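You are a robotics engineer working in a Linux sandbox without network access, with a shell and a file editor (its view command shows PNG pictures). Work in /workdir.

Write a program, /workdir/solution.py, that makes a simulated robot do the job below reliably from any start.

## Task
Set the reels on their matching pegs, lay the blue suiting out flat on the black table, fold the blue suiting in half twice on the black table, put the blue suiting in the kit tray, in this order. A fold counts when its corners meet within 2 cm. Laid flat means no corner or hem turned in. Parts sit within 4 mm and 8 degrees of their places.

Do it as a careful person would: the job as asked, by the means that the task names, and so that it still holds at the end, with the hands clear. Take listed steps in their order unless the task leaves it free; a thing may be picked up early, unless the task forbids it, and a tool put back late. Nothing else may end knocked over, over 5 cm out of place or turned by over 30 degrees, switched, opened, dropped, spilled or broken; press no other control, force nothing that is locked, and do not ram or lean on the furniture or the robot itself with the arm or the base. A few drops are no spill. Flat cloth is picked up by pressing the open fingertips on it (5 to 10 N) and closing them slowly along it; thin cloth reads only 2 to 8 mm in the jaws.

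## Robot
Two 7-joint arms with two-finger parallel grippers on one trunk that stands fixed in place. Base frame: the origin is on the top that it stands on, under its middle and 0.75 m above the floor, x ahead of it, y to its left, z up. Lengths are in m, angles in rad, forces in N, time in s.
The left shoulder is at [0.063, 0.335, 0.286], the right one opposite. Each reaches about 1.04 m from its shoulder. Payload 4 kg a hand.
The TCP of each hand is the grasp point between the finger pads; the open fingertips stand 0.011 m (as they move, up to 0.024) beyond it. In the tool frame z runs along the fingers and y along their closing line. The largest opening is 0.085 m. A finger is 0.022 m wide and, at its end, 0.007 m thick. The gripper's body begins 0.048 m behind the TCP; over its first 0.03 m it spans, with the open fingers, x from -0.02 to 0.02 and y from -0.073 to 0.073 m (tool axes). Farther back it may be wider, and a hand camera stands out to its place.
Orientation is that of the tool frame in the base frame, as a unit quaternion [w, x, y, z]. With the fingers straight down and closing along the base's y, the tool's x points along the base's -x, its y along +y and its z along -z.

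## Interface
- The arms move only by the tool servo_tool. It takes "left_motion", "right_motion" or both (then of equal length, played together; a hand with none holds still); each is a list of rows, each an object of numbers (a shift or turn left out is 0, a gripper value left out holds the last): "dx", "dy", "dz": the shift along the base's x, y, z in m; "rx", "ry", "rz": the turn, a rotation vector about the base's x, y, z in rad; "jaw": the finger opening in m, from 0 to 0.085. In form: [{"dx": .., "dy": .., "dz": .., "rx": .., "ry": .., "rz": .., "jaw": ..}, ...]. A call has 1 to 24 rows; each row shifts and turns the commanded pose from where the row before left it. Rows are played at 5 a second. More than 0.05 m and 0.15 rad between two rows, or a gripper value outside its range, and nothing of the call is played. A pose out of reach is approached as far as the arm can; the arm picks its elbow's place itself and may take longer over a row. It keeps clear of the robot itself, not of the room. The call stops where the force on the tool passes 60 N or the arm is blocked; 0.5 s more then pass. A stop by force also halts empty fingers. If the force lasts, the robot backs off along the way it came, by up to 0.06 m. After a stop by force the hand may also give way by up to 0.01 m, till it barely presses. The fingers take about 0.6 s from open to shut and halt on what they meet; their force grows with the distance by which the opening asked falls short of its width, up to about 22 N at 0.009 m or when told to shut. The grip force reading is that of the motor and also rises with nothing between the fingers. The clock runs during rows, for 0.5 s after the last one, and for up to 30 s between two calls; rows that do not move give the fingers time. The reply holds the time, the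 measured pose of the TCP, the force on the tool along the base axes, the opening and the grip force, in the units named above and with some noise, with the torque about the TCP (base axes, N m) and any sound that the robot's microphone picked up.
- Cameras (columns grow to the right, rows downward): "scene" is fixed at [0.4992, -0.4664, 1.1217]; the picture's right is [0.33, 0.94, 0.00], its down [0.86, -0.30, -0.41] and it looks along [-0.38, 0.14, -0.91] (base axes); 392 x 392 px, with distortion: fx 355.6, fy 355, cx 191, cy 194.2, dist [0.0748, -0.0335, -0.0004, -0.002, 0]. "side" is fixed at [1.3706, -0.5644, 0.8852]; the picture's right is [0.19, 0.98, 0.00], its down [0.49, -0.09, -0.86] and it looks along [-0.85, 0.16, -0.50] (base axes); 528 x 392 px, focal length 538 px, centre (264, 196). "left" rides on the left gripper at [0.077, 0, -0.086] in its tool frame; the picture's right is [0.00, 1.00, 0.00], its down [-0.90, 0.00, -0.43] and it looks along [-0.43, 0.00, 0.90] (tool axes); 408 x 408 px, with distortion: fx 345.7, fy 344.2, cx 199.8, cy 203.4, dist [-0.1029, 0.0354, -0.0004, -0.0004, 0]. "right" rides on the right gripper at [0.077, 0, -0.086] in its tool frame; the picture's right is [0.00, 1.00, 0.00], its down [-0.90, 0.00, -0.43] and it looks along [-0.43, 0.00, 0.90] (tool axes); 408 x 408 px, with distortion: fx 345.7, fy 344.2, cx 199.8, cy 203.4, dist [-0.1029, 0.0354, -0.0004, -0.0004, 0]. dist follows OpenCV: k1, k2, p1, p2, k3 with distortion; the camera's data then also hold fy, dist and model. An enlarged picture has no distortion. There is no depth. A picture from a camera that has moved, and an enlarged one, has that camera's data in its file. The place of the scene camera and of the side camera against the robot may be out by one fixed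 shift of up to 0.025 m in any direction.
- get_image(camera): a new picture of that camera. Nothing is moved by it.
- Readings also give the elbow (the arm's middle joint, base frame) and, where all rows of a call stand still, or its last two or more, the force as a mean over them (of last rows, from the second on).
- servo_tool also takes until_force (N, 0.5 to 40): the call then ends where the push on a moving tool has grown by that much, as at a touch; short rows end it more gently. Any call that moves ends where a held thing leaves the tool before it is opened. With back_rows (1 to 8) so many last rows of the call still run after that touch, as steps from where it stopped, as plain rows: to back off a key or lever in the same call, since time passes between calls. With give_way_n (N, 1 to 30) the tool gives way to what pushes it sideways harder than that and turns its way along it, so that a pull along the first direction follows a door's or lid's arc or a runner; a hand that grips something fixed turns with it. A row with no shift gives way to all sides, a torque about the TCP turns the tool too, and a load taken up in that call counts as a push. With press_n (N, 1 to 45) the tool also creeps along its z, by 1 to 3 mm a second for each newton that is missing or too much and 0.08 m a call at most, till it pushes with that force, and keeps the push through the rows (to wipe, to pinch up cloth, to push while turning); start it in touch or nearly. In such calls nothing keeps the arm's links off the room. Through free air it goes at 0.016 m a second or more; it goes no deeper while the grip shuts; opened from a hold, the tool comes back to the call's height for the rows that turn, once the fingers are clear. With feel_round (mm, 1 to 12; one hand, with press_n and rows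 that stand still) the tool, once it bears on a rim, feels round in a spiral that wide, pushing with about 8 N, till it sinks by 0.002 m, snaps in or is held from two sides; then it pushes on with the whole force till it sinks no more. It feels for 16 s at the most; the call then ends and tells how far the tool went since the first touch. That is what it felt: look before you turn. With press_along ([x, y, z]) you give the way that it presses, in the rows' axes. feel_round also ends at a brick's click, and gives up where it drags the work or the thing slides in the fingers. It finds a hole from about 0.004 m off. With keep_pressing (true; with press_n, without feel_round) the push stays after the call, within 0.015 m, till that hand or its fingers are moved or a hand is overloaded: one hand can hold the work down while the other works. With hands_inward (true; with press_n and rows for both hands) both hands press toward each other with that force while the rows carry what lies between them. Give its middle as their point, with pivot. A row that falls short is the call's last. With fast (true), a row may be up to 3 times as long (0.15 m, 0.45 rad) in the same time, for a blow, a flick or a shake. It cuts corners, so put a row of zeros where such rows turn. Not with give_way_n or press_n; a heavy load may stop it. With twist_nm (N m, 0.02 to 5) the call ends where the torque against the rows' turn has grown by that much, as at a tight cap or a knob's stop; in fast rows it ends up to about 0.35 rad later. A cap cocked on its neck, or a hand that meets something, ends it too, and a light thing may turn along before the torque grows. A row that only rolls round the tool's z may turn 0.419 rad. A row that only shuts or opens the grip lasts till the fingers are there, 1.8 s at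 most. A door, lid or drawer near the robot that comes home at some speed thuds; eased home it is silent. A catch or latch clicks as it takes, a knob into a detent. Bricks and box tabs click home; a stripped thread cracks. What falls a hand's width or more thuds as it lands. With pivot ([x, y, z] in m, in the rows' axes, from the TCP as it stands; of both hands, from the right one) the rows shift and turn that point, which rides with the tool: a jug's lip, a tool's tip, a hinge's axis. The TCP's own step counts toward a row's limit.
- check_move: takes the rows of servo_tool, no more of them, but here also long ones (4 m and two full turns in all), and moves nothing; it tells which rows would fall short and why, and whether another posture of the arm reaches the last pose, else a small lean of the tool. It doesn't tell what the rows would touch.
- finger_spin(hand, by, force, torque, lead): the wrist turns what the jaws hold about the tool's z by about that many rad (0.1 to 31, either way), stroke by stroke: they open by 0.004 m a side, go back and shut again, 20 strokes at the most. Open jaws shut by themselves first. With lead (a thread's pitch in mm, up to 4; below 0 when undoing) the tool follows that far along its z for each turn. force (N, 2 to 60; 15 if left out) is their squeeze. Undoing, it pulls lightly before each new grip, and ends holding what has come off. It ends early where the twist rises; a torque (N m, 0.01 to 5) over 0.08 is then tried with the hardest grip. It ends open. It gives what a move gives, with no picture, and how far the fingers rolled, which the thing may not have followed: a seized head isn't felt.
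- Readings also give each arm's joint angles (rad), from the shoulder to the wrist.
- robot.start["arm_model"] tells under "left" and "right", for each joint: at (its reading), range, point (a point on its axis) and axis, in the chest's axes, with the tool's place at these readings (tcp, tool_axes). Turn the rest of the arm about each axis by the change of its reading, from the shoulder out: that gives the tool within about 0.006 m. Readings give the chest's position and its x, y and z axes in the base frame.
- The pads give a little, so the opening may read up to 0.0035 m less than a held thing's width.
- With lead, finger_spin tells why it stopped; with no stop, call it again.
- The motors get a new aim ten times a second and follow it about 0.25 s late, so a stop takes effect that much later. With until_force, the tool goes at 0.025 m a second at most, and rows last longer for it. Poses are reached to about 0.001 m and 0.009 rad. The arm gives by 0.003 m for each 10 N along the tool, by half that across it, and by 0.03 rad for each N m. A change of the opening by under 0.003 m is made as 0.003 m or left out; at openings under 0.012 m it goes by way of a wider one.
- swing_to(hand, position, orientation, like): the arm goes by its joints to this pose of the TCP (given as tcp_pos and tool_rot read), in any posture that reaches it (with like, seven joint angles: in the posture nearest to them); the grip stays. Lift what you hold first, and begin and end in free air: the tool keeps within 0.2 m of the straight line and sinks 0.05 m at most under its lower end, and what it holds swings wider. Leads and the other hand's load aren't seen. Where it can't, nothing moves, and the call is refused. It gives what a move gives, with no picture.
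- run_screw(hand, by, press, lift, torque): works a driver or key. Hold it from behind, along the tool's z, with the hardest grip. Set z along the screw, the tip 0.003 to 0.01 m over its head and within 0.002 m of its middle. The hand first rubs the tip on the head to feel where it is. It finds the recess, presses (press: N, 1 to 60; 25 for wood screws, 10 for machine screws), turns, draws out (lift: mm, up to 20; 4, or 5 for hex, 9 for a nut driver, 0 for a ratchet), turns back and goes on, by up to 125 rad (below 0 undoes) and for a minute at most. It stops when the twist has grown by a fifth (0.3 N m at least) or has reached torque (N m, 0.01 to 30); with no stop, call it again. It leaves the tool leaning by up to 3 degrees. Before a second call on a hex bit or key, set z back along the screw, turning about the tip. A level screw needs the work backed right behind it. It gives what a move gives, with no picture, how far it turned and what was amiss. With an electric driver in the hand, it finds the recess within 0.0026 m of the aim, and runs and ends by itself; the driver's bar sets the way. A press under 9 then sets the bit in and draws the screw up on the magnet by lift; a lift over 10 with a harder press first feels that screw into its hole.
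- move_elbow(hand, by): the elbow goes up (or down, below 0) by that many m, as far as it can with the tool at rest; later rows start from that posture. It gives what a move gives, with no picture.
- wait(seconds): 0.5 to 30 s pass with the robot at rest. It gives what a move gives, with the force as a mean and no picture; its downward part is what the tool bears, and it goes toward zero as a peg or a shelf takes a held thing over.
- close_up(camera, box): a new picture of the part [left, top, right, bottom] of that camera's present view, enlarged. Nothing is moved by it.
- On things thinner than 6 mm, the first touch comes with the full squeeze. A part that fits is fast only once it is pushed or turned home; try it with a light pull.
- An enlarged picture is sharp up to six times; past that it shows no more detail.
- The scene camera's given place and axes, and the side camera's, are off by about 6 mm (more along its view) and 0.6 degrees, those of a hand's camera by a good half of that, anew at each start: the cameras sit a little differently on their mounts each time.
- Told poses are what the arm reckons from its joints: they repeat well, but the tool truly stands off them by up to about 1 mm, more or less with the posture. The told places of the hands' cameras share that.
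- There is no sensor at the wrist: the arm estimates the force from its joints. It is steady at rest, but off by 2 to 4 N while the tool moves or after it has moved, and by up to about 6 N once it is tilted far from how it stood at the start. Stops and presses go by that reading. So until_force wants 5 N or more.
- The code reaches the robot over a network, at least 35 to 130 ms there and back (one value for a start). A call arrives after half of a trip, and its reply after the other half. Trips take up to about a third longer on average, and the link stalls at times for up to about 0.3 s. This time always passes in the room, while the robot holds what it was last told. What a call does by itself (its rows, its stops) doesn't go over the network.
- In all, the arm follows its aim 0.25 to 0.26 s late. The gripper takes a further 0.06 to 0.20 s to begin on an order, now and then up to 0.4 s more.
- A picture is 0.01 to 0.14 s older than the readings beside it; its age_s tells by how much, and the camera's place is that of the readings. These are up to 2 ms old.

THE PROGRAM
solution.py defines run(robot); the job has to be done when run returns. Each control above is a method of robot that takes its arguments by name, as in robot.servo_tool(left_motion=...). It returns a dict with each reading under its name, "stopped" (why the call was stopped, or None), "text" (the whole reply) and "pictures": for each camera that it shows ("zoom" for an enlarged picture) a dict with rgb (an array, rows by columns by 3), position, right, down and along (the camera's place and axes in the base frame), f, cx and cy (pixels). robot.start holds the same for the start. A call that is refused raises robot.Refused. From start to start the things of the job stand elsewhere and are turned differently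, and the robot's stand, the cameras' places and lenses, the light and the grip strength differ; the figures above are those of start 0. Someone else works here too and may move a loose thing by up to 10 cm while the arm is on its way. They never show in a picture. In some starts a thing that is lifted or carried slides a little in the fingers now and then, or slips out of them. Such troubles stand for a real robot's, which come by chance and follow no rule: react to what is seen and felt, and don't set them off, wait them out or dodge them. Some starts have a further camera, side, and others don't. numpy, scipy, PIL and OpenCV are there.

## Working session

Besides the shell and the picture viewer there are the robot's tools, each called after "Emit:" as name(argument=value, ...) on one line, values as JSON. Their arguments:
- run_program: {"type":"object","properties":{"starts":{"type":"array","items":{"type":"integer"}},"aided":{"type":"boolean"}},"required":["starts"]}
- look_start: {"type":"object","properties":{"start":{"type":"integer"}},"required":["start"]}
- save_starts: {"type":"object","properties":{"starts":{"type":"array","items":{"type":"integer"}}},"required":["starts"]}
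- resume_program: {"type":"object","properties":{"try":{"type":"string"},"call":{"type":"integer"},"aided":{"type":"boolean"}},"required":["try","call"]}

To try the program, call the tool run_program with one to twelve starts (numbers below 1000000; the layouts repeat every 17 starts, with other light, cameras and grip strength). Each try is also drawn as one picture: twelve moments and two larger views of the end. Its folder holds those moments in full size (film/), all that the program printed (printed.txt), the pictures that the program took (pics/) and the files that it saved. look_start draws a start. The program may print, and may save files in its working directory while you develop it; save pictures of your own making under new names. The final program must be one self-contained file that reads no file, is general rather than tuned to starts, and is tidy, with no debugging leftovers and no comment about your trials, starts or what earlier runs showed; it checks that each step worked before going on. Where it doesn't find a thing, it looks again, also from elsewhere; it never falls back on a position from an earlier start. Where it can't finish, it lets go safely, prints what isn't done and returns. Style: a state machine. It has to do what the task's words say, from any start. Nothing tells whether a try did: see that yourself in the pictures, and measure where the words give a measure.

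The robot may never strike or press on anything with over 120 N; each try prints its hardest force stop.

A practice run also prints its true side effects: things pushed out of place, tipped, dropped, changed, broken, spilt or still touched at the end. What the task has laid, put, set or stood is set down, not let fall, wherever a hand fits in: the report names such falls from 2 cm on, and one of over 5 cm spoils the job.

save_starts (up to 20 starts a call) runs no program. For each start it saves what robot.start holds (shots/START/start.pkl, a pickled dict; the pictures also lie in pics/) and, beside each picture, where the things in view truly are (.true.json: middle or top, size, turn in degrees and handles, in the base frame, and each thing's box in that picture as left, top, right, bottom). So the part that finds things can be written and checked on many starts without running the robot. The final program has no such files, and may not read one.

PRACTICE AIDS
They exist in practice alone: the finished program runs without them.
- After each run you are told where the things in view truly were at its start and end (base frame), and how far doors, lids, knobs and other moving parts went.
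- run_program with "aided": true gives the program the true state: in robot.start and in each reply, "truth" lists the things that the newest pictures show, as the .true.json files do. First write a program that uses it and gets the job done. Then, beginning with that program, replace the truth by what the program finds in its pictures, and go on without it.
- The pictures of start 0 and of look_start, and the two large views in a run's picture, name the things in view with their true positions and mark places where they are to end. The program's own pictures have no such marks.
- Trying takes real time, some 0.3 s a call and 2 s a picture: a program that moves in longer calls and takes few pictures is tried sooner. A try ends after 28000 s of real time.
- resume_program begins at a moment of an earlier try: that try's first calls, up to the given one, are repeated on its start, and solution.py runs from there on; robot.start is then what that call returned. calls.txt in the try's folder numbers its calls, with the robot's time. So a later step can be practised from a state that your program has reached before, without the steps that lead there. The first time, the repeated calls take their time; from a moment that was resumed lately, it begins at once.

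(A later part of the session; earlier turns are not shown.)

```bash
cd /workdir && cat src/70_flat.py
```

```text
# ---------------------------------------------------------------- laying the cloth flat

SIDE = 0.297  # of the square cloth
PINCH = 0.044  # the opening with which cloth is pinched up
LOOK_HEIGHT = 0.52
LOOKOUTS = [(0.18, -0.70), (0.05, -0.82), (0.24, -0.5), (0.24, -0.1), (0.24, 0.12), (-0.15, -0.7)]
LEFT_WAIT = pose((0.40, -0.27), 0.2, deg(85), deg(35))
LEFT_PARK = pose((0.36, 0.3), 0.24, deg(120))
TRAY_SIDE = -0.42  # left of this y, the arms work over the tray
LEFT_LINE = -0.485  # the y along which the left hand lays the cloth


class Table:
    """The front edge and the right end of the table, as far as they have been seen."""

    def __init__(self):
        self.fronts, self.ends = [], []

    def note(self, view):
        for found, edge in ((self.fronts, table_edge(view, 0, 0.3, 0.46)), (self.ends, table_edge(view, 1, -1.1, -0.82))):
            found += [] if edge is None else [edge]

    @property
    def edge(self):
        if not self.fronts:
            raise Trouble("the table's edge doesn't show")
        return np.median(self.fronts)

    @property
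    def front(self):
        """As far as the table is sure to reach."""
        return self.edge - 0.006

    def margin(self, points):
        """How far inside the edges points lie."""
        end = np.median(self.ends) + 0.006 if self.ends else -np.inf
        return np.minimum(self.front - points[..., 0], points[..., 1] - end)


def pinch_spot(cloth, table, tip, yaw):
    """The place nearest to a tip at which both open fingertips stand on the cloth, or None."""
    ticks = np.arange(-0.07, 0.071, 0.002)
    spots = tip + np.stack(np.meshgrid(ticks, ticks), -1).reshape(-1, 2)
    feet = spots + np.array([[(PINCH / 2 + 0.003) * a * left_of(heading(yaw)) + 0.013 * b * heading(yaw)] for a in (-1, 1) for b in (-1, 1)])
    off_cloth = np.maximum(0.005 - cloth.inset(feet), 0).mean(0)
    cost = np.linalg.norm(spots - tip, axis=1) + 6 * off_cloth + (table.margin(feet).min(0) < 0.006)
    return spots[cost.argmin()] if cost.min() < 0.075 else None


def rear_spot(cloth):
    """Where two open fingers stand just inside the middle of the cloth's rear side."""
    rears = [cloth.outline[np.abs(cloth.outline[:, 1] - cloth.centre[1] - side) < 0.005, 0].min(initial=cloth.centre[0]) for side in (-0.035, 0.035)]
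    return np.array([max(rears) + 0.024, cloth.centre[1]])


class Pair:
    """Two tips of the outline by which the hands could spread the cloth, and how much they promise."""

    def __init__(self, cloth, table, i, j):
        self.tips = cloth.outline[[i, j]]
        self.span = np.linalg.norm(self.tips[0] - self.tips[1])
        self.yaw = bearing(self.tips[0] - self.tips[1])
        arc = min(cloth.arc(i, j), cloth.arc(j, i), key=len)
        line = cloth.outline[arc]
        free = table.margin(line) > 0.004
        self.hem = max(np.maximum(way * cloth.hem[arc] * free, 0).mean() for way in (-1, 1))
        self.corners = cloth.corner[[i, j]] * (table.margin(self.tips) > 0.004)
        bulge = np.abs((line - self.tips[0]) @ left_of(heading(self.yaw))).max()
        hem_length = min(self.hem * len(arc) * SPACING, SIDE) * ramp(bulge, 0.09, 0.03)
        self.score = hem_length + 0.05 * self.corners.sum() + 0.5 * min(self.span, SIDE) - 0.5 * bulge - 4 * max(self.span - SIDE - 0.02, 0)
        self.whole = self.corners.min() > 0.5 and self.hem > 0.75 and abs(self.span - SIDE) < 0.03


class FlatStates:
    """Both hands spread the cloth, again and again by the best pair of tips, till it lies flat."""

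    def view_cloth(self, spot, size=0.52, yaw=0.0):
        """The cloth as the right hand's camera sees it from over a spot, or None."""
        rig = self.rig
        eye = np.array([min(spot[0], 0.25), spot[1]])
        rig.travel({"right": rig.camera_pose(eye, LOOK_HEIGHT, yaw)}, height=0.2, jaw=0.085, strict=False)
        rig.untwist("right")
        view = TopView(rig.close_up("right", [*spot, 0.0], size), spot, size + 0.06)
        self.table.note(view)
        mask = cloth_mask(view)
        return None if mask is None else Cloth(view, mask)

    def stand_by(self, place):
        rig = self.rig
        if np.linalg.norm((rig.pose("left") - place)[:3]) > 0.01:
            rig.travel({"left": place}, height=0.15, jaw=PINCH, strict=False)
            rig.untwist("left")

    def see_cloth(self, size=0.5):
        """The whole cloth, looked for where it was last and then all over the table."""
        for spot in [self.cloth_at] + LOOKOUTS:
            for _ in range(3):
                if spot[1] > TRAY_SIDE:
                    self.stand_by(LEFT_PARK)
                elif self.rig.pose("right")[1] < TRAY_SIDE:
                    self.stand_by(LEFT_WAIT)
                cloth = self.view_cloth(spot, size, deg(130) if spot[1] > TRAY_SIDE else 0.0)
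                size = 0.56
                if cloth is None:
                    break
                self.cloth_at = spot = cloth.centre
                if not cloth.cut_off:
                    note('cloth', cloth=cloth)
                    return cloth
        raise Trouble("the suiting doesn't show")

    def base_clearance(self, spot, yaw):
        """How far from the right arm's base a hand passes that leans from a spot toward yaw."""
        return (self.rig.base["right"] - spot) @ left_of(heading(yaw))

    def left_leans(self, spot, wanted):
        """(yaw, tilt), the best first, with which the left hand gets to a spot past the right arm's base.

        The less it leans, the better it pinches."""
        rig, leans = self.rig, []
        for tilt in np.radians([22, 30, 38, 46]):
            for yaw in np.radians(np.arange(50, 131, 8)):
                wrist = np.r_[spot, 0.03] - HAND_LENGTH * tool_axes(pose(spot, 0, yaw, tilt))[:, 2]
                if np.linalg.norm(wrist - rig.shoulder["left"]) < ARM_LENGTH - 0.005 and self.base_clearance(spot, yaw) > 0.112:
                    leans.append((yaw, tilt))
        return sorted(leans, key=lambda lean: abs(lean[0] - wanted) + 1.5 * lean[1])

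    def holds_for(self, cloth, pair):
        """{hand: pose} for pinching a pair of tips, or None if the hands don't get there."""
        right = pinch_spot(cloth, self.table, pair.tips[1], pair.yaw)
        near = pinch_spot(cloth, self.table, pair.tips[0], deg(90))
        if right is None or near is None or np.linalg.norm(right - self.rig.base["right"]) < 0.24:
            return None
        for yaw, tilt in self.left_leans(near, pair.yaw)[:6]:
            left = pinch_spot(cloth, self.table, pair.tips[0], yaw)
            if left is not None and np.linalg.norm(left - right) > 0.11:
                holds = {"left": pose(left, 0.025, yaw, tilt), "right": pose(right, 0.025, pair.yaw)}
                if self.rig.reaches({h: [p + UP, p] for h, p in holds.items()}, PINCH):
                    return holds
        return None

    def judge_spread(self):
        """Looks at the cloth and chooses what brings it nearer to lying flat."""
        self.fallback, self.done = self.judge_spread, 0
        self.cloth = cloth = self.see_cloth()
        corners = cloth.quad()
        sides, faults = sides_of(corners), shape_faults(cloth, corners)
        say('  quad', r3(sides), r3(faults), 'area', r3(cloth.area / SIDE ** 2, 3), 'margin', r3(self.table.margin(cloth.outline).min()))
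        hangs_over = self.table.margin(cloth.outline).min() < -0.003
        if cloth.outline[:, 0].max() > self.table.front + 0.003 and cloth.outline[:, 0].min() > 0.045 and cloth.area > 0.75 * SIDE ** 2:
            return self.draw_in
        if faults[0] < 0.012 and faults[1] < 0.009 and not hangs_over and sides.min() > 0.281 and cloth.area > 0.94 * SIDE ** 2:
            say('  FLAT')
            self.done = 1
            return self.gauge_camera
        pairs = [Pair(cloth, self.table, i, j) for i in cloth.tips for j in cloth.tips if i != j]
        if self.pair and self.pair.whole and cloth.area > 0.85 * SIDE ** 2:  # a fault that hanging leaves has to be stretched out
            fault = min(rim_of(corners), key=lambda point: cloth.inset([point])[0])
            for pair in (p for p in pairs if clearance(p.tips, [fault]) < 0.05):
                pair.score, pair.whole = pair.score + 0.25, False
        pairs = sorted((p for p in pairs if p.span > 0.14 and deg(15) < p.yaw < deg(165)), key=lambda p: -p.score)
        promising = self.spreads == 0 or cloth.area > 0.38 * SIDE ** 2 and (self.spreads or 0) < 5
        promising &= cloth.centre[1] < TRAY_SIDE
        for pair in pairs[:12] if promising else []:
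            self.pair, self.holds = pair, self.holds_for(cloth, pair)
            if self.holds and pair.score > 0.03:
                say('  pair', 'score', r3(pair.score), 'hem', r3(pair.hem, 2), r3(pair.corners, 1), pair.whole, 'best', r3(pairs[0].score), 'left', r3(self.holds['left'][:2]), r3(np.degrees(self.holds['left'][3:5]), 0))
                note('holds', holds=self.holds)
                return self.spread
        return self.pull_open

    def lone_hold(self, cloth, way):
        """(pose, turn) with which the right hand takes the best tip in reach and makes it lead along a way."""
        rig = self.rig
        tips = sorted(cloth.tips, key=lambda i: -cloth.corner[i] - 3 * np.linalg.norm(cloth.outline[i] - cloth.centre))
        middle = cloth.view.points(np.unravel_index(cloth.depth.argmax(), cloth.depth.shape))
        for tip in [*cloth.outline[tips], middle, *cloth.outline[::20]]:
            near = cloth.outline[np.linalg.norm(cloth.outline - tip, axis=1) < 0.05]
            outward = bearing(tip - near.mean(0)) if len(near) else bearing(way)
            turn = nearest_turn(bearing(way) - outward, 0.0)
            yaw = nearest_turn(outward + math.pi / 2, rig.easy_yaw("right", tip) - 0.35 * turn, math.pi)
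            spot = pinch_spot(cloth, self.table, tip, yaw)
            if spot is not None and self.tray.room(spot) > 0.04:
                hold = pose(spot, 0.025, yaw)
                if rig.reaches({"right": rig.route("right", hold, 0.1)}, PINCH):
                    return hold, np.clip(yaw + turn, deg(-10), deg(250)) - yaw
        raise Trouble("no part of the suiting is in reach")

    def pull_open(self):
        """The right hand lifts the best corner and draws it to where the left hand can join in."""
        rig, cloth = self.rig, self.cloth
        self.fallback, self.done, self.spreads, self.pair = self.judge_spread, 0, 0, None
        start, end = np.array([0.06, -0.84]), np.array([self.table.front - 0.075, LEFT_LINE + 0.035])
        hold, turn = self.lone_hold(cloth, end - start)
        spot, yaw = hold[:2], hold[3]
        note('holds', holds={'right': hold})
        gaps = rig.pinch({"right": hold}, PINCH, self.tray.floor_at(spot))
        say('  pull', gaps)
        lift = [pose((spot + cloth.centre) / 2, 0.12, yaw)]
        if cloth.centre[1] > TRAY_SIDE:
            lift = rig.route("right", pose((0.3, -0.56), 0.46, yaw + turn), 0.46)
        rig.move({"right": lift + [pose(start, 0.22, yaw + turn)]}, step=0.04, strict=False)
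        rig.move({"right": [pose(start + 0.9 * (end - start), 0.05, yaw + turn), pose(end, 0.033, yaw + turn)]}, step=0.03, strict=False)
        rig.let_go(["right"], 0.012 * unit(end - start))
        self.cloth_at = end + 0.4 * (start - end)
        return self.judge_spread

    def spread(self):
        """Lifts the cloth by two tips, draws it taut and lays it toward the table's front edge.

        Held corners would curl under on the table, so they are let go just at the edge."""
        rig, pair = self.rig, self.pair
        self.spreads = (self.spreads or 0) + 1
        gaps = rig.pinch(self.holds, PINCH)
        span = np.linalg.norm(self.holds["left"][:2] - self.holds["right"][:2])
        whole = pair.whole and max(gaps) < 0.0028

        def way(*stations):
            return {"left": [pose((x, LEFT_LINE), z, np.interp(x, [0.13, 0.28], [deg(64), deg(88)]), deg(45)) for x, z in stations],
                    "right": [pose((x, LEFT_LINE - span), z, deg(90)) for x, z in stations]}

        span = span + (SIDE - 0.009 - pair.span if whole else -0.005)
        rig.move(way((0.2, 0.2), (0.17, 0.33)), step=0.035)
        for _ in range(0 if whole else 2):
            taut = rig.shift(["right"], [0, -0.072, 0], rows=24, until_force=5)
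            span = rig.pose("left")[1] - rig.pose("right")[1] - 0.008 * taut
            if taut:
                break
        say('  spread', r3(gaps, 4), 'span', r3(span), whole, 't', rig.now['time'])
        rig.move(way((0.13, 0.33), (0.13, 0.3)), step=0.02)
        reach = self.table.front + 0.018 + 0.03  # x + z stays the same, so the cloth is neither dragged nor pleated
        rig.move(way((0.13, 0.285), (0.145, reach - 0.145), (0.28, reach - 0.28), (reach - 0.03, 0.03)), step=0.02)
        rig.let_go(["right"], (0.0, 0.0))
        self.cloth_at = np.array([0.24, LEFT_LINE - SIDE / 2 + 0.02])
        return self.draw_back

    def draw_back(self):
        """The right hand pins the cloth before the left lets go, so it can't slide off, and draws it back."""
        rig = self.rig
        cloth = self.view_cloth(self.cloth_at)
        if cloth is not None: note('cloth', cloth=cloth)
        if cloth is None or cloth.area < 0.3 * SIDE ** 2:
            raise Trouble("too little of the suiting lies on the table")
        start = rear_spot(cloth)
        rear = [i for i in cloth.tips if cloth.corner[i] > 0.5 and cloth.outline[i, 0] < start[0] + 0.02]
        square = len(rear) == 2 and np.ptp(cloth.outline[rear, 1]) > SIDE - 0.02
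        if square:
            by = np.array([self.table.front - 0.01 - SIDE, LEFT_LINE + 0.02]) - cloth.outline[rear].max(0)
        else:
            by = np.array([min(self.table.front - SIDE + 0.005 - cloth.outline[:, 0].min(), -0.03), 0.0])
        say('  back', square, r3(by))
        rig.pin({"right": pose(start, 0, 0.0)}, 0.07)
        rig.shift(HANDS, [0.035, 0, 0], rows=3)
        rig.let_go(["left"], (0.0, 0.0))
        rig.slide({"right": by - [0.035, 0]})
        rig.rise(["right"], 0.08)
        self.cloth_at = cloth.centre + by
        return self.judge_spread

    def draw_in(self):
        """Draws cloth that stands over the table's edge back onto the table."""
        rig, cloth = self.rig, self.cloth
        over = cloth.outline[:, 0].max() - self.table.edge
        by = np.array([-0.018 - over - 0.5 * max(over, 0), 0.0])  # what droops looks shorter than it is
        say('  draw in', r3(by))
        rig.pin({"right": pose(rear_spot(cloth), 0, 0.0)}, 0.07)
        rig.slide({"right": by})
        rig.rise(["right"], 0.08)
        self.cloth_at = cloth.centre + by
        return self.fallback
```

```bash
cd /workdir && cat src/80_fold.py src/85_stow.py src/90_job.py
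```

```text
# ---------------------------------------------------------------- folding

FOLDED = 0.146  # what a side measures when it is folded in half
OVERHANG = 0.023  # a hem is drawn this far over the table's edge, so that the jaws get it by its faces
BITE = 0.019  # how far in from such a hem the pads reach
HEM_LINE = -0.42  # the y of the cloth's left side at that time
FROM_CORNER = 0.02
INWARD = {"left": -1, "right": 1}  # along y, from each hand's corner
SLANT = {"left": (deg(64), deg(19)), "right": (deg(27), deg(18))}  # the wrist's bearing and rise from the hem
HEM_POSTURE = {"left": [0.85, 1.1, 0.0, 1.0, -1.5, 0.8, 1.1], "right": [-0.3, 0.9, 0.0, 1.4, 0.6, 1.5, -1.2]}

# Stations of a hand: how far out its lower pad is, how high, by how many degrees it is raised, and the opening.
UNDER_HEM = [(0.032, 0.03, 20, 0.054), (0.03, -0.032, 0, 0.054), (0.004, -0.032, 0, 0.054)]
SCOOP = [(0.004, -0.023, 0, 0.046), (0.004, -0.016, 0, 0.039), (0.004, -0.011, 0, 0.033), (0.005, -0.006, 0, 0.027),
         (0.006, -0.003, 0, 0.021), (0.006, -0.001, 0, 0.014), (0.006, 0.0, 0, 0.007), *[(0.006, 0.0, 0, 0.0)] * 3]


def squared_up(corners):
    """A quad's corners, anticlockwise from the rear one on the right."""
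    return np.roll(corners, -np.argmin(corners.sum(1)), axis=0)


def hem_pose(hand, tip, raised, jaw=0.0, turn=0.0):
    """The pose with one jaw over the other and the lower pad's inmost corner at tip. It is raised about the hem."""
    swing, rise = SLANT[hand]
    axes = Rotation.from_euler("yz", [-raised, turn]).as_matrix() @ tool_axes(pose((0, 0), 0, swing + math.pi / 2, 0, math.pi / 2 - rise))
    yaw, tilt, roll = Rotation.from_matrix(axes @ FINGERS_DOWN).as_euler("ZYX")
    return np.r_[tip + axes @ [0.011, jaw / 2, -finger_reach(jaw)], nearest_turn(yaw, deg(120)), tilt, roll]



class FoldStates:
    """A fold: both hands take the front hem, let the cloth hang, draw it back onto the table till only
    the other hem stands over the edge, look where that lies, and bring their own hem down on it."""

    def follow(self, places, stations, step=0.025, turn=0.0):
        """Takes the hands through stations, which are reckoned from {hand: place}."""
        stations = [(*station, 0.0)[:4] for station in stations]
        ways = {h: [hem_pose(h, np.r_[xy + out * heading(turn), z], deg(raised), jaw, turn) for out, z, raised, jaw in stations] for h, xy in places.items()}
        self.rig.move(ways, step, jaw=[station[3] for station in stations])

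    def gauge_camera(self):
        """A second look, from the far side, tells how the right camera sits on its hand."""
        rig = self.rig
        other = self.view_cloth(self.cloth_at, 0.46, deg(175))
        if other is None or np.linalg.norm(other.centre - self.cloth.centre) > 0.025:
            return self.judge_spread
        sightings = [[(c.view.picture, np.r_[corner, 0.0]) for corner in squared_up(c.sharp_corners())] for c in (self.cloth, other)]
        mount = fit_mount(list(zip(*sightings)))
        rig.mount["right"] = rig.mount["right"] + mount
        self.corners = np.mean([[on_level(remounted(p, mount), project(p, c), 0.0) for p, c in s] for s in sightings], axis=0)
        self.table.fronts.clear()
        for cloth in (self.cloth, other):
            self.table.note(TopView(remounted(cloth.view.picture, mount), cloth.centre, 0.52))
        truth('flat', self.corners); say('  edge', r3(self.table.fronts, 4), rig.now['time'])
        return self.push_out

    def push_out(self):
        """Both hands pin the front corners and draw them out over the table's edge."""
        rig, front = self.rig, dict(zip(HANDS, self.corners[[2, 1]]))
        width, along = np.linalg.norm(front["left"] - front["right"]), unit(front["left"] - front["right"])
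        self.hem = {"left": np.array([self.table.edge + OVERHANG, HEM_LINE]), "right": np.array([self.table.edge + OVERHANG, HEM_LINE - width])}
        spots = {h: front[h] + 0.02 * INWARD[h] * along + 0.045 * left_of(along) for h in HANDS}
        goals = {h: self.hem[h] + [-0.045, 0.02 * INWARD[h]] for h in HANDS}
        leans = {"left": deg(31), "right": deg(-10)}
        rig.pin({h: pose(spots[h], 0, bearing(along), leans[h]) for h in HANDS}, force=6.0)
        rig.slide({h: goals[h] - spots[h] for h in HANDS}, deg(90) - bearing(along), force=6.0)
        rig.rise(HANDS, 0.13)
        truth('pushed')
        return self.take_hem

    def see_hem(self, out):
        """{hand: where it sees its corner} of a hem that lies about that far out over the table's edge."""
        self.follow(self.places, [(out - 0.044, 0.042, 42)], 0.02)
        self.rig.tag = 'hem'
        corners = {h: hem_corner(self.rig.picture(h), [self.table.edge + out, self.hem[h][1]], -INWARD[h], max(out, 0)) for h in self.places}
        self.rig.tag = ''
        say('  hem', {h: None if c is None else r3(c * 1000, 0) for h, c in corners.items()})
        shifts = [corner - self.hem[h] for h, corner in corners.items() if corner is not None]
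        if not shifts:
            raise Trouble("no corner shows at the table's edge")
        return {h: self.hem[h] + shifts[0] if corner is None else corner for h, corner in corners.items()}

    def clamp_hem(self, inset):
        """Scoops up the overhanging hem and shuts the jaws on it, that far from its corners."""
        rig, edge = self.rig, self.table.edge
        self.places = {h: np.array([edge, corner[1] + INWARD[h] * FROM_CORNER]) for h, corner in self.hem.items()}
        for hand, place in self.places.items():
            rig.swing(hand, hem_pose(hand, np.r_[place, 0.12], deg(35)), HEM_POSTURE[hand])
        self.hem = self.see_hem(OVERHANG)
        if max(abs(corner[0] - edge - OVERHANG) for corner in self.hem.values()) > 0.01:
            raise Trouble("the hem doesn't stand over the edge as it should")
        self.places = {h: np.array([edge, corner[1] + INWARD[h] * inset]) for h, corner in self.hem.items()}
        self.follow(self.places, UNDER_HEM)
        truth('open')
        self.follow(self.places, SCOOP)
        truth('gripped'); say('  gaps', [rig.gap(h) for h in self.hem], [rig.now[h + '_ft_force'] for h in self.hem], rig.now['time'])
        if min(map(rig.gap, self.hem)) < ONE_PLY:
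            raise Trouble("the jaws missed the hem")

    def take_hem(self):
        self.clamp_hem(FROM_CORNER)
        return self.double_over

    def double_over(self):
        rig, places = self.rig, self.places
        first = places["left"][1] - places["right"][1] > 0.2
        self.follow(places, [(0.008, 0.03, 12), (-0.04, 0.15, 28), (-0.03, 0.29, 28), (0.035, 0.29, 28)], 0.035)
        truth('hang')
        self.follow(places, [(0.035, 0.18, 28), (-0.055, 0.17, 28)])
        back, height = -0.195 if first else -0.186, 0.142
        for _ in range(3):
            self.follow(places, [(back, height, 28), (-0.142, 0.135, 28)], 0.018)
            truth('back')
            below = self.see_hem(-0.012)
            truth('look')
            self.follow(places, [(-0.12, 0.115, 28)])
            excess = max(corner[0] for corner in below.values()) - self.table.edge
            if excess < 0.009:
                break
            height += 0.6 * excess
        aside = np.mean([below[h][1] - self.hem[h][1] for h in HANDS])
        aside -= np.clip(aside, -0.004, 0.004)  # that much may be the sight's error
        above = {h: np.array([below[h][0] - BITE, places[h][1] + aside]) for h in HANDS}
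        raised = 25 + 8 * ramp(self.table.edge - below["left"][0], 0.005, 0.025)  # keeps the knuckles off the table
        self.follow(above, [(-0.1, 0.115, 28), (-0.045, 0.062, 28), (-0.012, 0.028, raised), (0.0, 0.01, raised)], 0.014)
        truth('laid'); say('  aside', r3(aside), rig.now['time'], [rig.now[h + '_ft_force'] for h in HANDS])
        self.fallback = self.judge_strip if first else self.judge_packet
        self.follow(above, [(0.0, 0.011, raised, 0.007), *[(0.0, 0.011, raised, 0.015)] * 2, (0.035, 0.016, raised, 0.015), (0.04, 0.06, raised, 0.015)], 0.012)
        truth('left')
        self.cloth_at = np.mean(list(above.values()), axis=0) - [0.055, 0]
        return self.fallback

    def judge_strip(self):
        self.cloth = cloth = self.see_cloth(0.42)
        if cloth.outline[:, 0].max() > self.table.edge + 0.01:
            return self.draw_in
        self.corners = corners = squared_up(cloth.sharp_corners())
        truth('strip', corners)
        sides, faults = sides_of(corners), shape_faults(cloth, cloth.quad())
        say('  strip', r3(sides), r3(faults), r3(cloth.area / SIDE ** 2))
        widths, lengths = np.sort(sides).reshape(2, 2)
        if np.abs(widths - FOLDED).max() > 0.011 or lengths.min() < 0.28 or max(faults[:2]) > 0.012:
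            return self.pull_open
        along = corners[1] + corners[2] - corners[0] - corners[3]
        placed = sides[0] > sides[1] and abs(bearing(along)) < deg(12) and np.linalg.norm(corners.mean(0) - self.strip_place()) < 0.03
        return self.push_out if placed else self.turn_strip

    def strip_place(self):
        return np.array([self.table.edge - 0.175, HEM_LINE - 0.105])

    def turn_strip(self):
        """Turns the strip's end to the table's edge. Pinned across the end that has the longer way, it doesn't buckle."""
        rig, corners = self.rig, self.corners
        along = nearest_turn(bearing(max(corners - np.roll(corners, 1, 0), key=np.linalg.norm)), deg(45), math.pi)
        self.cloth_at = self.strip_place()
        start, end = corners.mean(0) - 0.128 * heading(along), self.cloth_at - 0.128 * heading(0)
        rig.pin({"right": pose(start, 0, along, deg(25))}, 0.085)
        rig.slide({"right": end - start}, -along)
        rig.rise(["right"], 0.08)
        return self.judge_strip

    def is_packet(self, cloth):
        corners = squared_up(cloth.quad())
        sides, faults = sides_of(corners), shape_faults(cloth, corners)
        truth('packet', corners)
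        say('  packet', r3(sides), r3(faults), r3(cloth.area / SIDE ** 2), 't', self.rig.now['time'])
        return np.abs(sides - FOLDED).max() < 0.014 and max(faults[:2]) < 0.013

    def judge_packet(self):
        self.fallback = self.judge_packet
        self.cloth = cloth = self.see_cloth(0.3)
        if cloth.centre[1] > TRAY_SIDE:
            return self.judge_tray
        if cloth.outline[:, 0].max() > self.table.edge:
            return self.draw_in
        if not self.is_packet(cloth):
            return self.pull_open
        self.done, self.after_reels = 2, self.take_packet
        return self.survey_tray


# ---------------------------------------------------------------- into the tray

RIGHT_PARK = pose((0.3, -0.6), 0.25, deg(90))
PACKET_HOLD = 0.068  # from the packet's open corner, along its hems


class StowStates:
    """The right hand takes the packet by its four hems and lays it in the tray."""

    def take_packet(self):
        rig, corners = self.rig, squared_up(self.cloth.quad())
        self.fallback = self.judge_packet
        self.stand_by(LEFT_PARK)
        along = unit(corners[2] - corners[1])
        spot = corners[1:3].mean(0) + 0.04 * left_of(along)
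        self.hem = {"right": np.array([self.table.edge + OVERHANG, spot[1] - FOLDED / 2])}
        rig.pin({"right": pose(spot, 0, nearest_turn(bearing(along) + math.pi / 2, math.pi, math.pi))}, 0.085)
        rig.slide({"right": [self.table.edge + OVERHANG - 0.04 - spot[0], 0.0]}, deg(90) - bearing(along))
        rig.rise(["right"], 0.13)
        truth('pushed')
        self.clamp_hem(PACKET_HOLD)
        return self.lay_packet

    def lay_packet(self):
        rig, tray, place = self.rig, self.tray, self.places["right"]
        turn = nearest_turn(bearing(tray.out), 0.0, math.pi / 2)
        bed = {"right": tray.bed + (PACKET_HOLD - FOLDED / 2) * left_of(heading(turn)) - 0.005 * heading(turn)}
        self.follow(self.places, [(0.006, 0.035, 15), (-0.035, 0.1, 35), (-0.085, 0.15, 45), (-0.095, 0.22, 45)])
        truth('hang')
        self.cloth_at = tray.bed
        self.follow({"right": np.array([place[0], -0.3])}, [(-0.095, 0.22, 45)], 0.035)
        self.follow(bed, [(-0.05, 0.22, 45), (-0.082, 0.17, 45)], 0.03, turn)
        truth('carried')
        self.follow(bed, [(-0.082, 0.14, 45), (-0.05, 0.118, 45), (0.0, 0.078, 42), (0.04, 0.036, 35), (0.056, 0.017, 30)], 0.014, turn)
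        truth('laid'); say('  force', rig.now['right_ft_force'])
        self.follow(bed, [(0.056, 0.018, 30, 0.009), *[(0.056, 0.018, 30, 0.018)] * 2, (0.08, 0.03, 30, 0.018), (0.09, 0.09, 30, 0.018)], 0.012, turn)
        truth('left')
        return self.judge_tray

    def judge_tray(self):
        self.fallback = self.judge_tray
        self.cloth = cloth = self.see_cloth(0.34)
        truth('tray'); say('  in tray', r3(self.tray.local(cloth.quad())), r3(cloth.centre - self.tray.bed))
        if cloth.centre[1] < TRAY_SIDE:
            return self.judge_packet
        if not (self.is_packet(cloth) and self.tray.floor_at(cloth.centre) and self.tray.room(cloth.outline).min() > 0):
            return self.pull_open
        self.done, self.after_reels = 3, self.park
        self.rig.travel({"right": RIGHT_PARK}, height=0.25, strict=False)
        return self.survey_tray

    def park(self):
        self.stand_by(LEFT_PARK)


# ---------------------------------------------------------------- the job

CLOTH_STEPS = ["lay the suiting flat", "fold it twice", "put it in the tray"]
MOST_VISITS = 40  # of any one state
MOST_TROUBLES = 8  # of any one kind
TIME_LIMIT = 3000.0


class Job(ReelStates, FlatStates, FoldStates, StowStates):
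    """Each state is a method that does one step, checks it and returns the next state."""

    def __init__(self, robot):
        self.rig, self.visits, self.troubles = Rig(robot), Counter(), Counter()
        self.reels_set, self.done = False, 0  # how many of the cloth's steps are done
        self.fallback = self.locate_tray  # where to go on from after trouble
        self.after_reels = self.judge_spread  # and from a look that finds the reels on their pegs
        self.tray = self.discs = self.held = None
        self.reels = {}
        self.table, self.cloth_at = Table(), LOOKOUTS[0]
        self.cloth = self.pair = self.holds = self.corners = self.hem = self.places = None
        self.spreads = None  # since the cloth was last pulled open

    def worth_going_on(self):
        return (max(self.visits.values(), default=0) < MOST_VISITS and max(self.troubles.values(), default=0) < MOST_TROUBLES
                and self.rig.now["time"] < TIME_LIMIT)

    def run(self):
        state = self.fallback
        while state is not None and self.worth_going_on():
            self.visits[state.__name__] += 1
            try:
                state = state()
            except Trouble as trouble:
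                print(f"{state.__name__}: {trouble}")
                say(f"{state.__name__}: {trouble}", self.rig.now['time']); truth('trouble')
                self.troubles[str(trouble)] += 1
                state = self.recover
        if state is not None:
            with suppress(Trouble):
                self.recover()
        left = ["set the reels on their pegs"] * (not self.reels_set) + CLOTH_STEPS[self.done:]
        print("not done: " + "; ".join(left) if left else "done")

    def recover(self):
        """Sets down what the hands hold and takes them clear."""
        rig = self.rig
        if self.held:
            self.put_reel_back()
        poses = {h: rig.pose(h) for h in HANDS}
        on_edge = [h for h, p in poses.items() if abs(p[5]) > deg(40)]  # one jaw over the other
        holding = [h for h in HANDS if ONE_PLY < rig.gap(h) < 0.012]
        if any(poses[h][2] > 0.06 or poses[h][0] > 0.34 and h not in on_edge for h in holding):
            with suppress(Trouble):
                self.set_cloth_down(holding)
        rig.play({h: [{"jaw": max(min(rig.gap(h), 0.085), 0.016 if h in on_edge else 0.028)}] for h in HANDS})
        if on_edge:
            with suppress(Trouble):
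                rig.shift(on_edge, [0.04, 0, 0.004], rows=3)
        rig.rise(HANDS, 0.1)
        return self.fallback

    def set_cloth_down(self, hands):
        """Carries hanging cloth back over the table and lays it there."""
        ways = {}
        for hand in hands:
            p = self.rig.pose(hand)
            y = min(p[1], {"left": -0.46, "right": -0.56}[hand])
            ways[hand] = [np.r_[place, p[3:]] for place in ((*p[:2], max(p[2], 0.28)), (0.28, y, 0.28), (0.17, y, 0.26), (0.3, y, 0.045))]
            self.cloth_at = np.array([0.22, y - 0.05])
        self.rig.move(ways, step=0.03, strict=False)


def run(robot):
    Job(robot).run()
```

```bash
cd /workdir && cat src/50_tray_vision.py src/60_reels.py
```

```text
# ---------------------------------------------------------------- seeing the tray, its pegs and the reels

TRAY_SIZE = np.array([0.29, 0.23])  # toward the row of pegs, and along it
TRAY_RIM, TRAY_FLOOR, BED_SIZE = 0.022, 0.005, 0.22
PEG_ROW, PEG_PITCH, PEG_COUNT = 0.111, 0.055, 4  # the row lies that far from the tray's middle
DISC_RADIUS = 0.024  # the coloured disc under each peg
REEL_RADIUS, REEL_HEIGHT, BORE_RADIUS = 0.0175, 0.052, 0.0035
REEL_TOP = TRAY_FLOOR + REEL_HEIGHT


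def shades(rgb):
    return np.log(np.asarray(rgb, np.float32) + 10)


def tint(rgb):
    """Colour without brightness."""
    s = shades(rgb)
    return np.stack([s[..., 0] - s[..., 1], s[..., 2] - s[..., 1]], -1)


def band_mean(image, mask):
    return cv2.filter2D(image, -1, mask.astype(np.float32) / mask.sum(), borderType=cv2.BORDER_REPLICATE)


class Tray:
    """The tray's middle, and the way from there to its row of pegs."""

    def __init__(self, centre, angle):
        self.centre, self.out = np.asarray(centre, float), heading(angle)
        self.along = left_of(self.out)

    def place(self, out, along):
        return self.centre + np.multiply.outer(out, self.out) + np.multiply.outer(along, self.along)

    def local(self, points):
        return (np.asarray(points) - self.centre) @ np.array([self.out, self.along]).T

    def floor_at(self, point):
        return TRAY_FLOOR if (np.abs(self.local(point)) < TRAY_SIZE / 2).all() else 0.0

    def room(self, points):
        """How far points lie from the walls and the reels, be it in the free compartment or outside."""
        local = self.local(points)
        return np.maximum((np.abs(local) - TRAY_SIZE / 2).max(-1), BED_SIZE / 2 - np.abs(local - self.local(self.bed)).max(-1))

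    @property
    def bed(self):
        """The middle of the compartment that is free for the cloth."""
        return self.place(-0.03, 0.0)

    @property
    def pegs(self):
        return self.place(PEG_ROW, (np.arange(PEG_COUNT) - (PEG_COUNT - 1) / 2) * PEG_PITCH)

    def fitted(self, numbers, points):
        """The tray moved so that the pegs of these numbers stand at these points."""
        old, new = self.pegs[numbers] @ [1, 1j], np.asarray(points) @ [1, 1j]
        turn = np.exp(1j * np.angle(np.vdot(old - old.mean(), new - new.mean()) + 1e-12))
        centre = new.mean() + (self.centre @ [1, 1j] - old.mean()) * turn
        return Tray([centre.real, centre.imag], bearing(self.out) + np.angle(turn))


def find_tray(picture, near, size):
    """Looks for the tray's light rim on the dark table; its coloured end is the one with the pegs."""
    view = TopView(picture, near, size, TRAY_RIM, 0.003)
    light = np.where(view.seen, shades(view.rgb).mean(-1), np.median(shades(view.rgb)[view.seen]))
    warm = np.where(view.seen, np.clip(tint(view.rgb) @ [1, -1], -0.2, 0.6), 0)
    woody = (np.minimum(light, np.percentile(light, 85)) + warm).astype(np.float32)
    x, y = np.mgrid[-68:69, -68:69] * view.step
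    best = (0.45, None, None)
    for angle in np.arange(0, math.pi, deg(2)):
        c, s = heading(angle)
        beyond = np.maximum(np.abs(c * x + s * y) - TRAY_SIZE[0] / 2, np.abs(c * y - s * x) - TRAY_SIZE[1] / 2)
        kernel = np.clip(-beyond / view.step, -1, 1) * (np.abs(beyond) < 0.007)
        kernel = np.where(kernel > 0, kernel / kernel[kernel > 0].sum(), -kernel / kernel[kernel < 0].sum())
        score = cv2.filter2D(woody, -1, kernel.astype(np.float32), borderType=cv2.BORDER_REPLICATE)
        if score.max() > best[0]:
            best = (score.max(), view.points(np.unravel_index(score.argmax(), score.shape)), angle)
    if best[1] is None:
        return None
    return max((Tray(best[1], best[2] + turn) for turn in (0, math.pi)), key=lambda t: np.ptp(disc_tints(picture, t), axis=0).sum())


def colours_at(picture, points):
    """The colours that a picture shows at points; nan outside of it."""
    u, v = np.moveaxis(project(picture, points), -1, 0)
    rgb = np.asarray(picture["rgb"], np.float32)
    return np.stack([ndimage.map_coordinates(rgb[..., k], [v, u], order=1, cval=np.nan) for k in range(3)], -1)


def lifted(points, z):
    return np.concatenate([points, np.broadcast_to(z, points.shape[:-1])[..., None]], -1)


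def spokes(count):
    return np.array([heading(a) for a in np.arange(count) * 2 * math.pi / count])


def disc_tints(picture, tray):
    """The discs' colours, taken near their rims, which stay in sight around a reel."""
    ring = tray.pegs[:, None] + (DISC_RADIUS - 0.003) * spokes(32)
    return np.ma.masked_invalid(tint(colours_at(picture, lifted(ring, TRAY_FLOOR)))).mean(1).filled(0.0)


def fit_circle(picture, centre, radius, z, slack):
    """The centre of a level circle within slack of a guess, or None if too little of its rim shows."""
    rays, step = spokes(72), 0.0002
    ticks = np.arange(-slack, slack + step / 2, step)
    shifts = np.stack(np.meshgrid(ticks, ticks), -1).reshape(-1, 2)
    for reach in (slack, 0.001):
        offsets = np.arange(-reach - 0.0016, reach + 0.0017, step)
        profile = shades(colours_at(picture, lifted(centre + rays[:, None] * (radius + offsets)[:, None], z)))
        change = np.nan_to_num(ndimage.gaussian_filter(profile, (0.7, 2, 0), order=(0, 1, 0), mode=("wrap", "nearest", "nearest")))
        edge = np.linalg.norm(change - 0.7 * change.mean(-1, keepdims=True), axis=-1)  # shadows count for less
        if reach == slack:
            cells = (shifts @ rays.T - offsets[0]) / step
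            votes = ndimage.map_coordinates(np.sqrt(edge), [np.broadcast_to(np.arange(len(rays)), cells.shape), cells], order=1)
            centre = centre + shifts[votes.sum(1).argmax()]
    off = offsets[4:-4][edge[:, 4:-4].argmax(1)]
    on_rim = (np.abs(off - np.median(off)) < 0.0008) & (np.abs(off) < 0.0015)
    model = np.c_[rays, np.ones(len(rays))]
    for _ in range(3):
        if on_rim.mean() < 0.4:
            return None
        fit = np.linalg.lstsq(model[on_rim], off[on_rim], rcond=None)[0]
        on_rim = np.abs(off - model @ fit) < 0.0006
    return centre + fit[:2]


def find_reels(picture, near, size, z=REEL_TOP, contrast=0.45):
    """The centres of standing reels: light round tops with a dark bore."""
    view = TopView(picture, near, size, z)
    light = blur(shades(view.rgb).mean(-1), 0.8)
    face = np.min([ndimage.shift(light, r / view.step * ray, order=1, mode="nearest") for r in (0.0065, 0.009) for ray in spokes(10)], axis=0)
    score = blur(face - light, 0.8) * view.seen
    patch = np.moveaxis(np.mgrid[-22:23, -22:23], 0, -1) * 0.00025
    radii = (BORE_RADIUS - 0.0015, BORE_RADIUS + 0.0017, REEL_RADIUS - 0.006, REEL_RADIUS - 0.0018, REEL_RADIUS + 0.0018)
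    reels = []
    for peak in np.argwhere((score == ndimage.maximum_filter(score, 15)) & (score > contrast / 2)):
        centre, high, low = view.points(peak), face[tuple(peak)], light[tuple(peak)]
        for _ in range(2):
            shade = shades(colours_at(picture, lifted(centre + patch, z))).mean(-1)
            dark = np.nan_to_num(ramp(shade, 0.8 * high + 0.2 * low, 0.5 * (high + low))) * (np.linalg.norm(patch, axis=-1) < 0.0055)
            centre = centre + np.tensordot(dark, patch, 2) / (dark.sum() + 1e-6)
        bore, lip, top, rim, beyond = (shades(colours_at(picture, lifted(centre + r * spokes(24), z))) for r in radii)
        edge, unevenness = (np.median(np.nan_to_num(np.linalg.norm(rim - other, axis=1))) for other in (beyond, top))
        size = math.sqrt(dark.sum() / math.pi) * 0.00025
        if np.percentile((lip - bore).mean(1), 10) > contrast and edge > max(0.25, 2 * unevenness) and abs(size - BORE_RADIUS) < 0.001:
            reels.append(centre)
    return reels


def thread_tints(picture, reel, reels):
    """Colour samples of the thread, from that part of a reel's side that the camera sees."""
    eye = np.asarray(picture["position"])
    turns = bearing(eye[:2] - reel) + np.linspace(-0.7, 0.7, 9)
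    side = np.array([[*(reel + (REEL_RADIUS - 0.002) * heading(a)), z] for a in turns for z in np.linspace(0.014, 0.048, 12)])
    on_top = eye[:2] + (side[:, :2] - eye[:2]) * (REEL_TOP - eye[2]) / (side[:, 2:] - eye[2])
    clear = np.all([np.linalg.norm(on_top - c, axis=1) > REEL_RADIUS + 0.003 for c in reels], axis=0)
    tints = tint(colours_at(picture, side[clear]))
    return tints[np.isfinite(tints).all(1)]


def fit_mount(sightings):
    """How a hand's camera sits on its mount, so that all its sightings of a thing agree.

    Takes, for each thing, a list of (picture, point at which it shows the thing)."""
    groups = [[(p, project(p, point), point[2]) for p, point in seen] for seen in sightings if len(seen) > 1]

    def misfit(mount):
        places = [np.array([on_level(remounted(p, mount), uv, z) for p, uv, z in group]) for group in groups]
        apart = np.concatenate([(p - p.mean(0)).ravel() / 0.0004 for p in places])
        return np.r_[apart / (1 + apart ** 2) ** 0.25, mount[:3] / 0.003, mount[3:] / deg(0.4)]

    return least_squares(lambda milli: misfit(milli / 1000), np.zeros(6), diff_step=1e-3).x / 1000 if groups else np.zeros(6)


class TraySurvey:
    """What several pictures of one hand's camera tell: its mount, the tray and the standing reels."""

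    def __init__(self, pictures, near):
        trays = [find_tray(p, near, 0.6) for p in pictures]
        self.tray = trays[0]
        if self.tray is None or any(t and np.linalg.norm(t.centre - self.tray.centre) > 0.025 for t in trays):
            raise Trouble("the tray isn't where it was")
        discs, reels = [[] for _ in range(PEG_COUNT)], []
        for picture, tray in zip(pictures, trays):
            for k, peg in enumerate(tray.pegs if tray and tray.out @ self.tray.out > 0.9 else []):
                centre = fit_circle(picture, peg, DISC_RADIUS, TRAY_FLOOR, 0.005)
                discs[k] += [] if centre is None else [(picture, np.r_[centre, TRAY_FLOOR])]
            for centre in find_reels(picture, self.tray.centre, 0.56):
                known = [r for r in reels if np.linalg.norm(r[0][1][:2] - centre) < 0.02]
                reels += [] if known else [[]]
                (known or reels)[-1].append((picture, self.at_true_height(picture, centre)))
        reels = sorted((r for r in reels if len(r) > 1), key=len, reverse=True)[:PEG_COUNT]
        self.mount = fit_mount(reels + discs)
        self.reels = [self.place(r) for r in reels]
        pegs = {k: self.place(d) for k, d in enumerate(discs) if len(d) > 1}
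        pegs.update({k: r for k, p in enumerate(self.tray.pegs) for r in self.reels if np.linalg.norm(r - p) < 0.014})
        if len(pegs) < 2:
            raise Trouble("the pegs don't show")
        self.tray = self.tray.fitted(list(pegs), list(pegs.values()))
        pictures = [remounted(p, self.mount) for p in pictures]
        self.disc_tints = disc_tints(pictures[0], self.tray)
        self.threads = [np.concatenate([thread_tints(p, r, self.reels) for p in pictures]) for r in self.reels]

    def at_true_height(self, picture, centre):
        z = self.tray.floor_at(centre) + REEL_HEIGHT
        return np.r_[on_level(picture, project(picture, [*centre, REEL_TOP]), z), z]

    def place(self, sightings):
        return np.median([on_level(remounted(p, self.mount), project(p, point), point[2]) for p, point in sightings], axis=0)

    def match(self, discs):
        """{peg number: place of the reel of its colour}. Thread is duller than the paint."""
        wanted = 0.4 * np.median(discs, axis=0) + 0.6 * discs
        cost = np.zeros((len(self.reels), PEG_COUNT))
        for k, (reel, thread) in enumerate(zip(self.reels, self.threads)):
            cost[k] = ((np.median(thread, axis=0) - wanted) ** 2).sum(1) if len(thread) >= 15 else 0.0
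            cost[k] -= 0.05 * (np.linalg.norm(self.tray.pegs - reel, axis=1) < 0.006)
        return {int(peg): self.reels[k] for k, peg in zip(*linear_sum_assignment(cost))}


# ---------------------------------------------------------------- the reels

REEL_GRIP = REEL_HEIGHT + 0.002  # the TCP stands this high over the foot of a reel that it holds
PEG_TIP = 0.04
REEL_HOLDS = [(180, 0), (210, 0), (210, -10), (240, -12), (150, 0), (210, -18), (120, 0), (90, 0)]  # yaw and tilt, degrees


def clearance(way, things):
    """How near a broken line comes to any of some places."""
    line = np.concatenate([np.linspace(a[:2], b[:2], 30) for a, b in zip(way, way[1:])])
    return min((np.linalg.norm(line - t, axis=1).min() for t in things), default=1.0)


class ReelStates:
    """The left hand sets the reels on their pegs."""

    def locate_tray(self):
        rig = self.rig
        scene = rig.picture("scene")
        tray = find_tray(scene, [0.15, 0.0], 1.0) if self.visits["locate_tray"] == 1 else None
        for y in (0.0, -0.15, 0.15):
            if tray is None:
                rig.travel({"left": rig.camera_pose([0.22, y], 0.55, deg(20))}, height=0.2, strict=False)
                tray = find_tray(rig.picture("left"), [0.22, y], 0.7)
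        if tray is None:
            raise Trouble("the tray doesn't show")
        self.tray = tray
        return self.survey_tray

    def survey_tray(self):
        """Looks at the tray from three sides, which also tells how the camera sits on the hand."""
        rig, pictures = self.rig, []
        self.fallback = self.locate_tray
        yaws = sorted(map(deg, (30, 120, 210)), key=lambda yaw: abs(yaw - rig.pose("left")[3]))
        for yaw, z in zip(yaws, (0.31, 0.27, 0.23)):
            rig.travel({"left": pose(self.tray.centre, z, yaw, 0.22)}, height=0.14, jaw=0.085, strict=False)
            pictures.append(rig.picture("left"))
        survey = TraySurvey(pictures, self.tray.centre)
        rig.mount["left"] = rig.mount["left"] + survey.mount
        self.discs = survey.disc_tints if self.discs is None else self.discs
        self.tray, self.reels = survey.tray, survey.match(self.discs)
        self.fallback, self.reels_set = self.survey_tray, len(self.reels) == PEG_COUNT and not self.loose_reels()
        if len(self.reels) < PEG_COUNT:
            return self.stand_reel_up
        return self.after_reels if self.reels_set else self.take_reel

    def loose_reels(self):
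        return [k for k, place in self.reels.items() if np.linalg.norm(place - self.tray.pegs[k]) > 0.004]

    def carry_way(self, k):
        """Where reel k goes: in at its peg from the side of the open floor, or aside if that peg is taken."""
        others = [place for j, place in self.reels.items() if j != k]
        peg = self.tray.pegs[k]
        way = [self.reels[k], peg - 0.045 * self.tray.out, peg]
        if clearance([peg, peg], others) < 0.03:
            way = [self.reels[k], self.free_spot(others)]
        return way, clearance(way, others) > 2 * REEL_RADIUS + 0.005

    def free_spot(self, others):
        spots = [self.tray.place(a, b) for a in (-0.03, 0.02, -0.08) for b in (0.0, -0.055, 0.055)]
        return max(spots, key=lambda s: min(clearance([s, s], others), 0.09))

    def take_reel(self):
        rig = self.rig
        k = max(self.loose_reels(), key=lambda k: (len(self.carry_way(k)[0]), self.carry_way(k)[1], self.tray.local(self.reels[k])[0]))
        way, low = self.carry_way(k)
        floor = self.tray.floor_at(way[0])
        others = [place for j, place in self.reels.items() if j != k] + list(self.tray.pegs)
        for yaw, tilt in np.radians(REEL_HOLDS):
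            fingers = [way[0] + 0.03 * left_of(heading(yaw)) * side for side in (-1, 1)]
            poses = [pose(way[0], z, yaw, tilt) for z in (0.13, floor + REEL_GRIP)] + [pose(way[-1], z, yaw, tilt) for z in (0.12, REEL_GRIP)]
            if min(clearance([f, f], [o for o in others if np.linalg.norm(o - way[0]) > 0.02]) for f in fingers) > 0.024 and rig.reaches({"left": poses}, 0.05):
                break
        else:
            raise Trouble("no hold reaches both the reel and its peg")
        rig.travel({"left": poses[0]}, height=0.13, jaw=0.052)
        seen = find_reels(rig.picture("left"), way[0], 0.06, floor + REEL_HEIGHT)
        if not seen or np.linalg.norm(seen[0] - way[0]) > 0.005:
            raise Trouble("the reel isn't where it was")
        self.reels[k] = seen[0]
        grip = pose(seen[0], floor + REEL_GRIP, yaw, tilt)
        rig.move({"left": [grip + [0, 0, 0.035, 0, 0, 0]]})
        if rig.move({"left": [grip]}, until_force=10):
            raise Trouble("the fingers met something on the way down to the reel")
        rig.trim("left", grip)
        rig.play({"left": [{"jaw": 0.04}, {"jaw": 0.02}]})
        if abs(rig.gap("left") - 2 * REEL_RADIUS) > 0.006:
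            raise Trouble("the jaws didn't shut on the reel")
        at = rig.pose("left")
        foot = np.r_[seen[0], floor] - at[:3]
        foot[:2] -= (foot[:2] @ left_of(heading(yaw))) * left_of(heading(yaw))  # the jaws centre it
        self.held = (k, grip, tool_axes(at).T @ foot, low)
        return self.set_reel

    def set_reel(self):
        rig = self.rig
        k, grip, foot, low = self.held
        way = self.carry_way(k)[0]

        def with_foot_at(xy, z, turned):
            return np.r_[np.r_[xy, z] - tool_axes(turned) @ foot, turned[3:]]

        height = (PEG_TIP if low else REEL_TOP) + 0.008
        rig.move({"left": [with_foot_at(p, height, grip) for p in way]}, step=0.025)
        picture = rig.picture("left")
        at = rig.pose("left")
        top = at[:3] + tool_axes(at) @ foot + [0, 0, REEL_HEIGHT]
        seen = [s for s in find_reels(picture, top, 0.05, top[2], contrast=0.2) if np.linalg.norm(s - top[:2]) < 0.0045]
        if not seen and self.visits["put_reel_back"] < 3:
            raise Trouble("the reel has slid in the fingers")
        aim, across = way[-1], left_of(heading(at[3]))
        disc = fit_circle(picture, aim, DISC_RADIUS, TRAY_FLOOR, 0.003)
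        say('in hand', k, [r3((s - top[:2]) * 1000, 1) for s in seen], 'disc', None if disc is None else r3((disc - way[-1]) * 1000, 1), 'gap', rig.gap('left'), 't', rig.now['time'])
        if seen and disc is not None:
            aim = (aim + disc) / 2 + across * (((disc - aim) / 2 - seen[0] + top[:2]) @ across)
        rig.trim("left", with_foot_at(aim, height, at))
        seat = with_foot_at(aim, TRAY_FLOOR + 0.001, at)
        rig.move({"left": [seat]}, step=0.01, until_force=6)
        if rig.pose("left")[2] - seat[2] > 0.015:
            rig.shift(["left"], [0, 0, 0.002])
            rig.play({"left": [{}]}, press_n=8, press_along=[0, 0, -1], feel_round=5)
            say('  felt', rig.now['text'][:300])
            rig.move({"left": [np.r_[rig.pose("left")[:2], seat[2:]]]}, step=0.01, until_force=8)
        if rig.pose("left")[2] - seat[2] > 0.015:
            raise Trouble("the reel didn't go onto its peg")
        self.leave_reel()
        self.reels[k] = way[-1]
        return self.take_reel if self.loose_reels() else self.survey_tray

    def leave_reel(self):
        self.rig.play({"left": [{"jaw": 0.044}, {"dz": 0.03}, {"dz": 0.04}]})
        self.held = None

    def put_reel_back(self):
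        rig, grip = self.rig, self.held[1]
        self.visits["put_reel_back"] += 1
        if rig.gap("left") > 0.028:
            rig.travel({"left": grip + [0, 0, 0.035, 0, 0, 0]}, height=0.13, step=0.025, strict=False)
            rig.move({"left": [grip]}, step=0.01, until_force=6, strict=False)
        self.leave_reel()

    def stand_reel_up(self):
        raise Trouble("a reel is missing")
```

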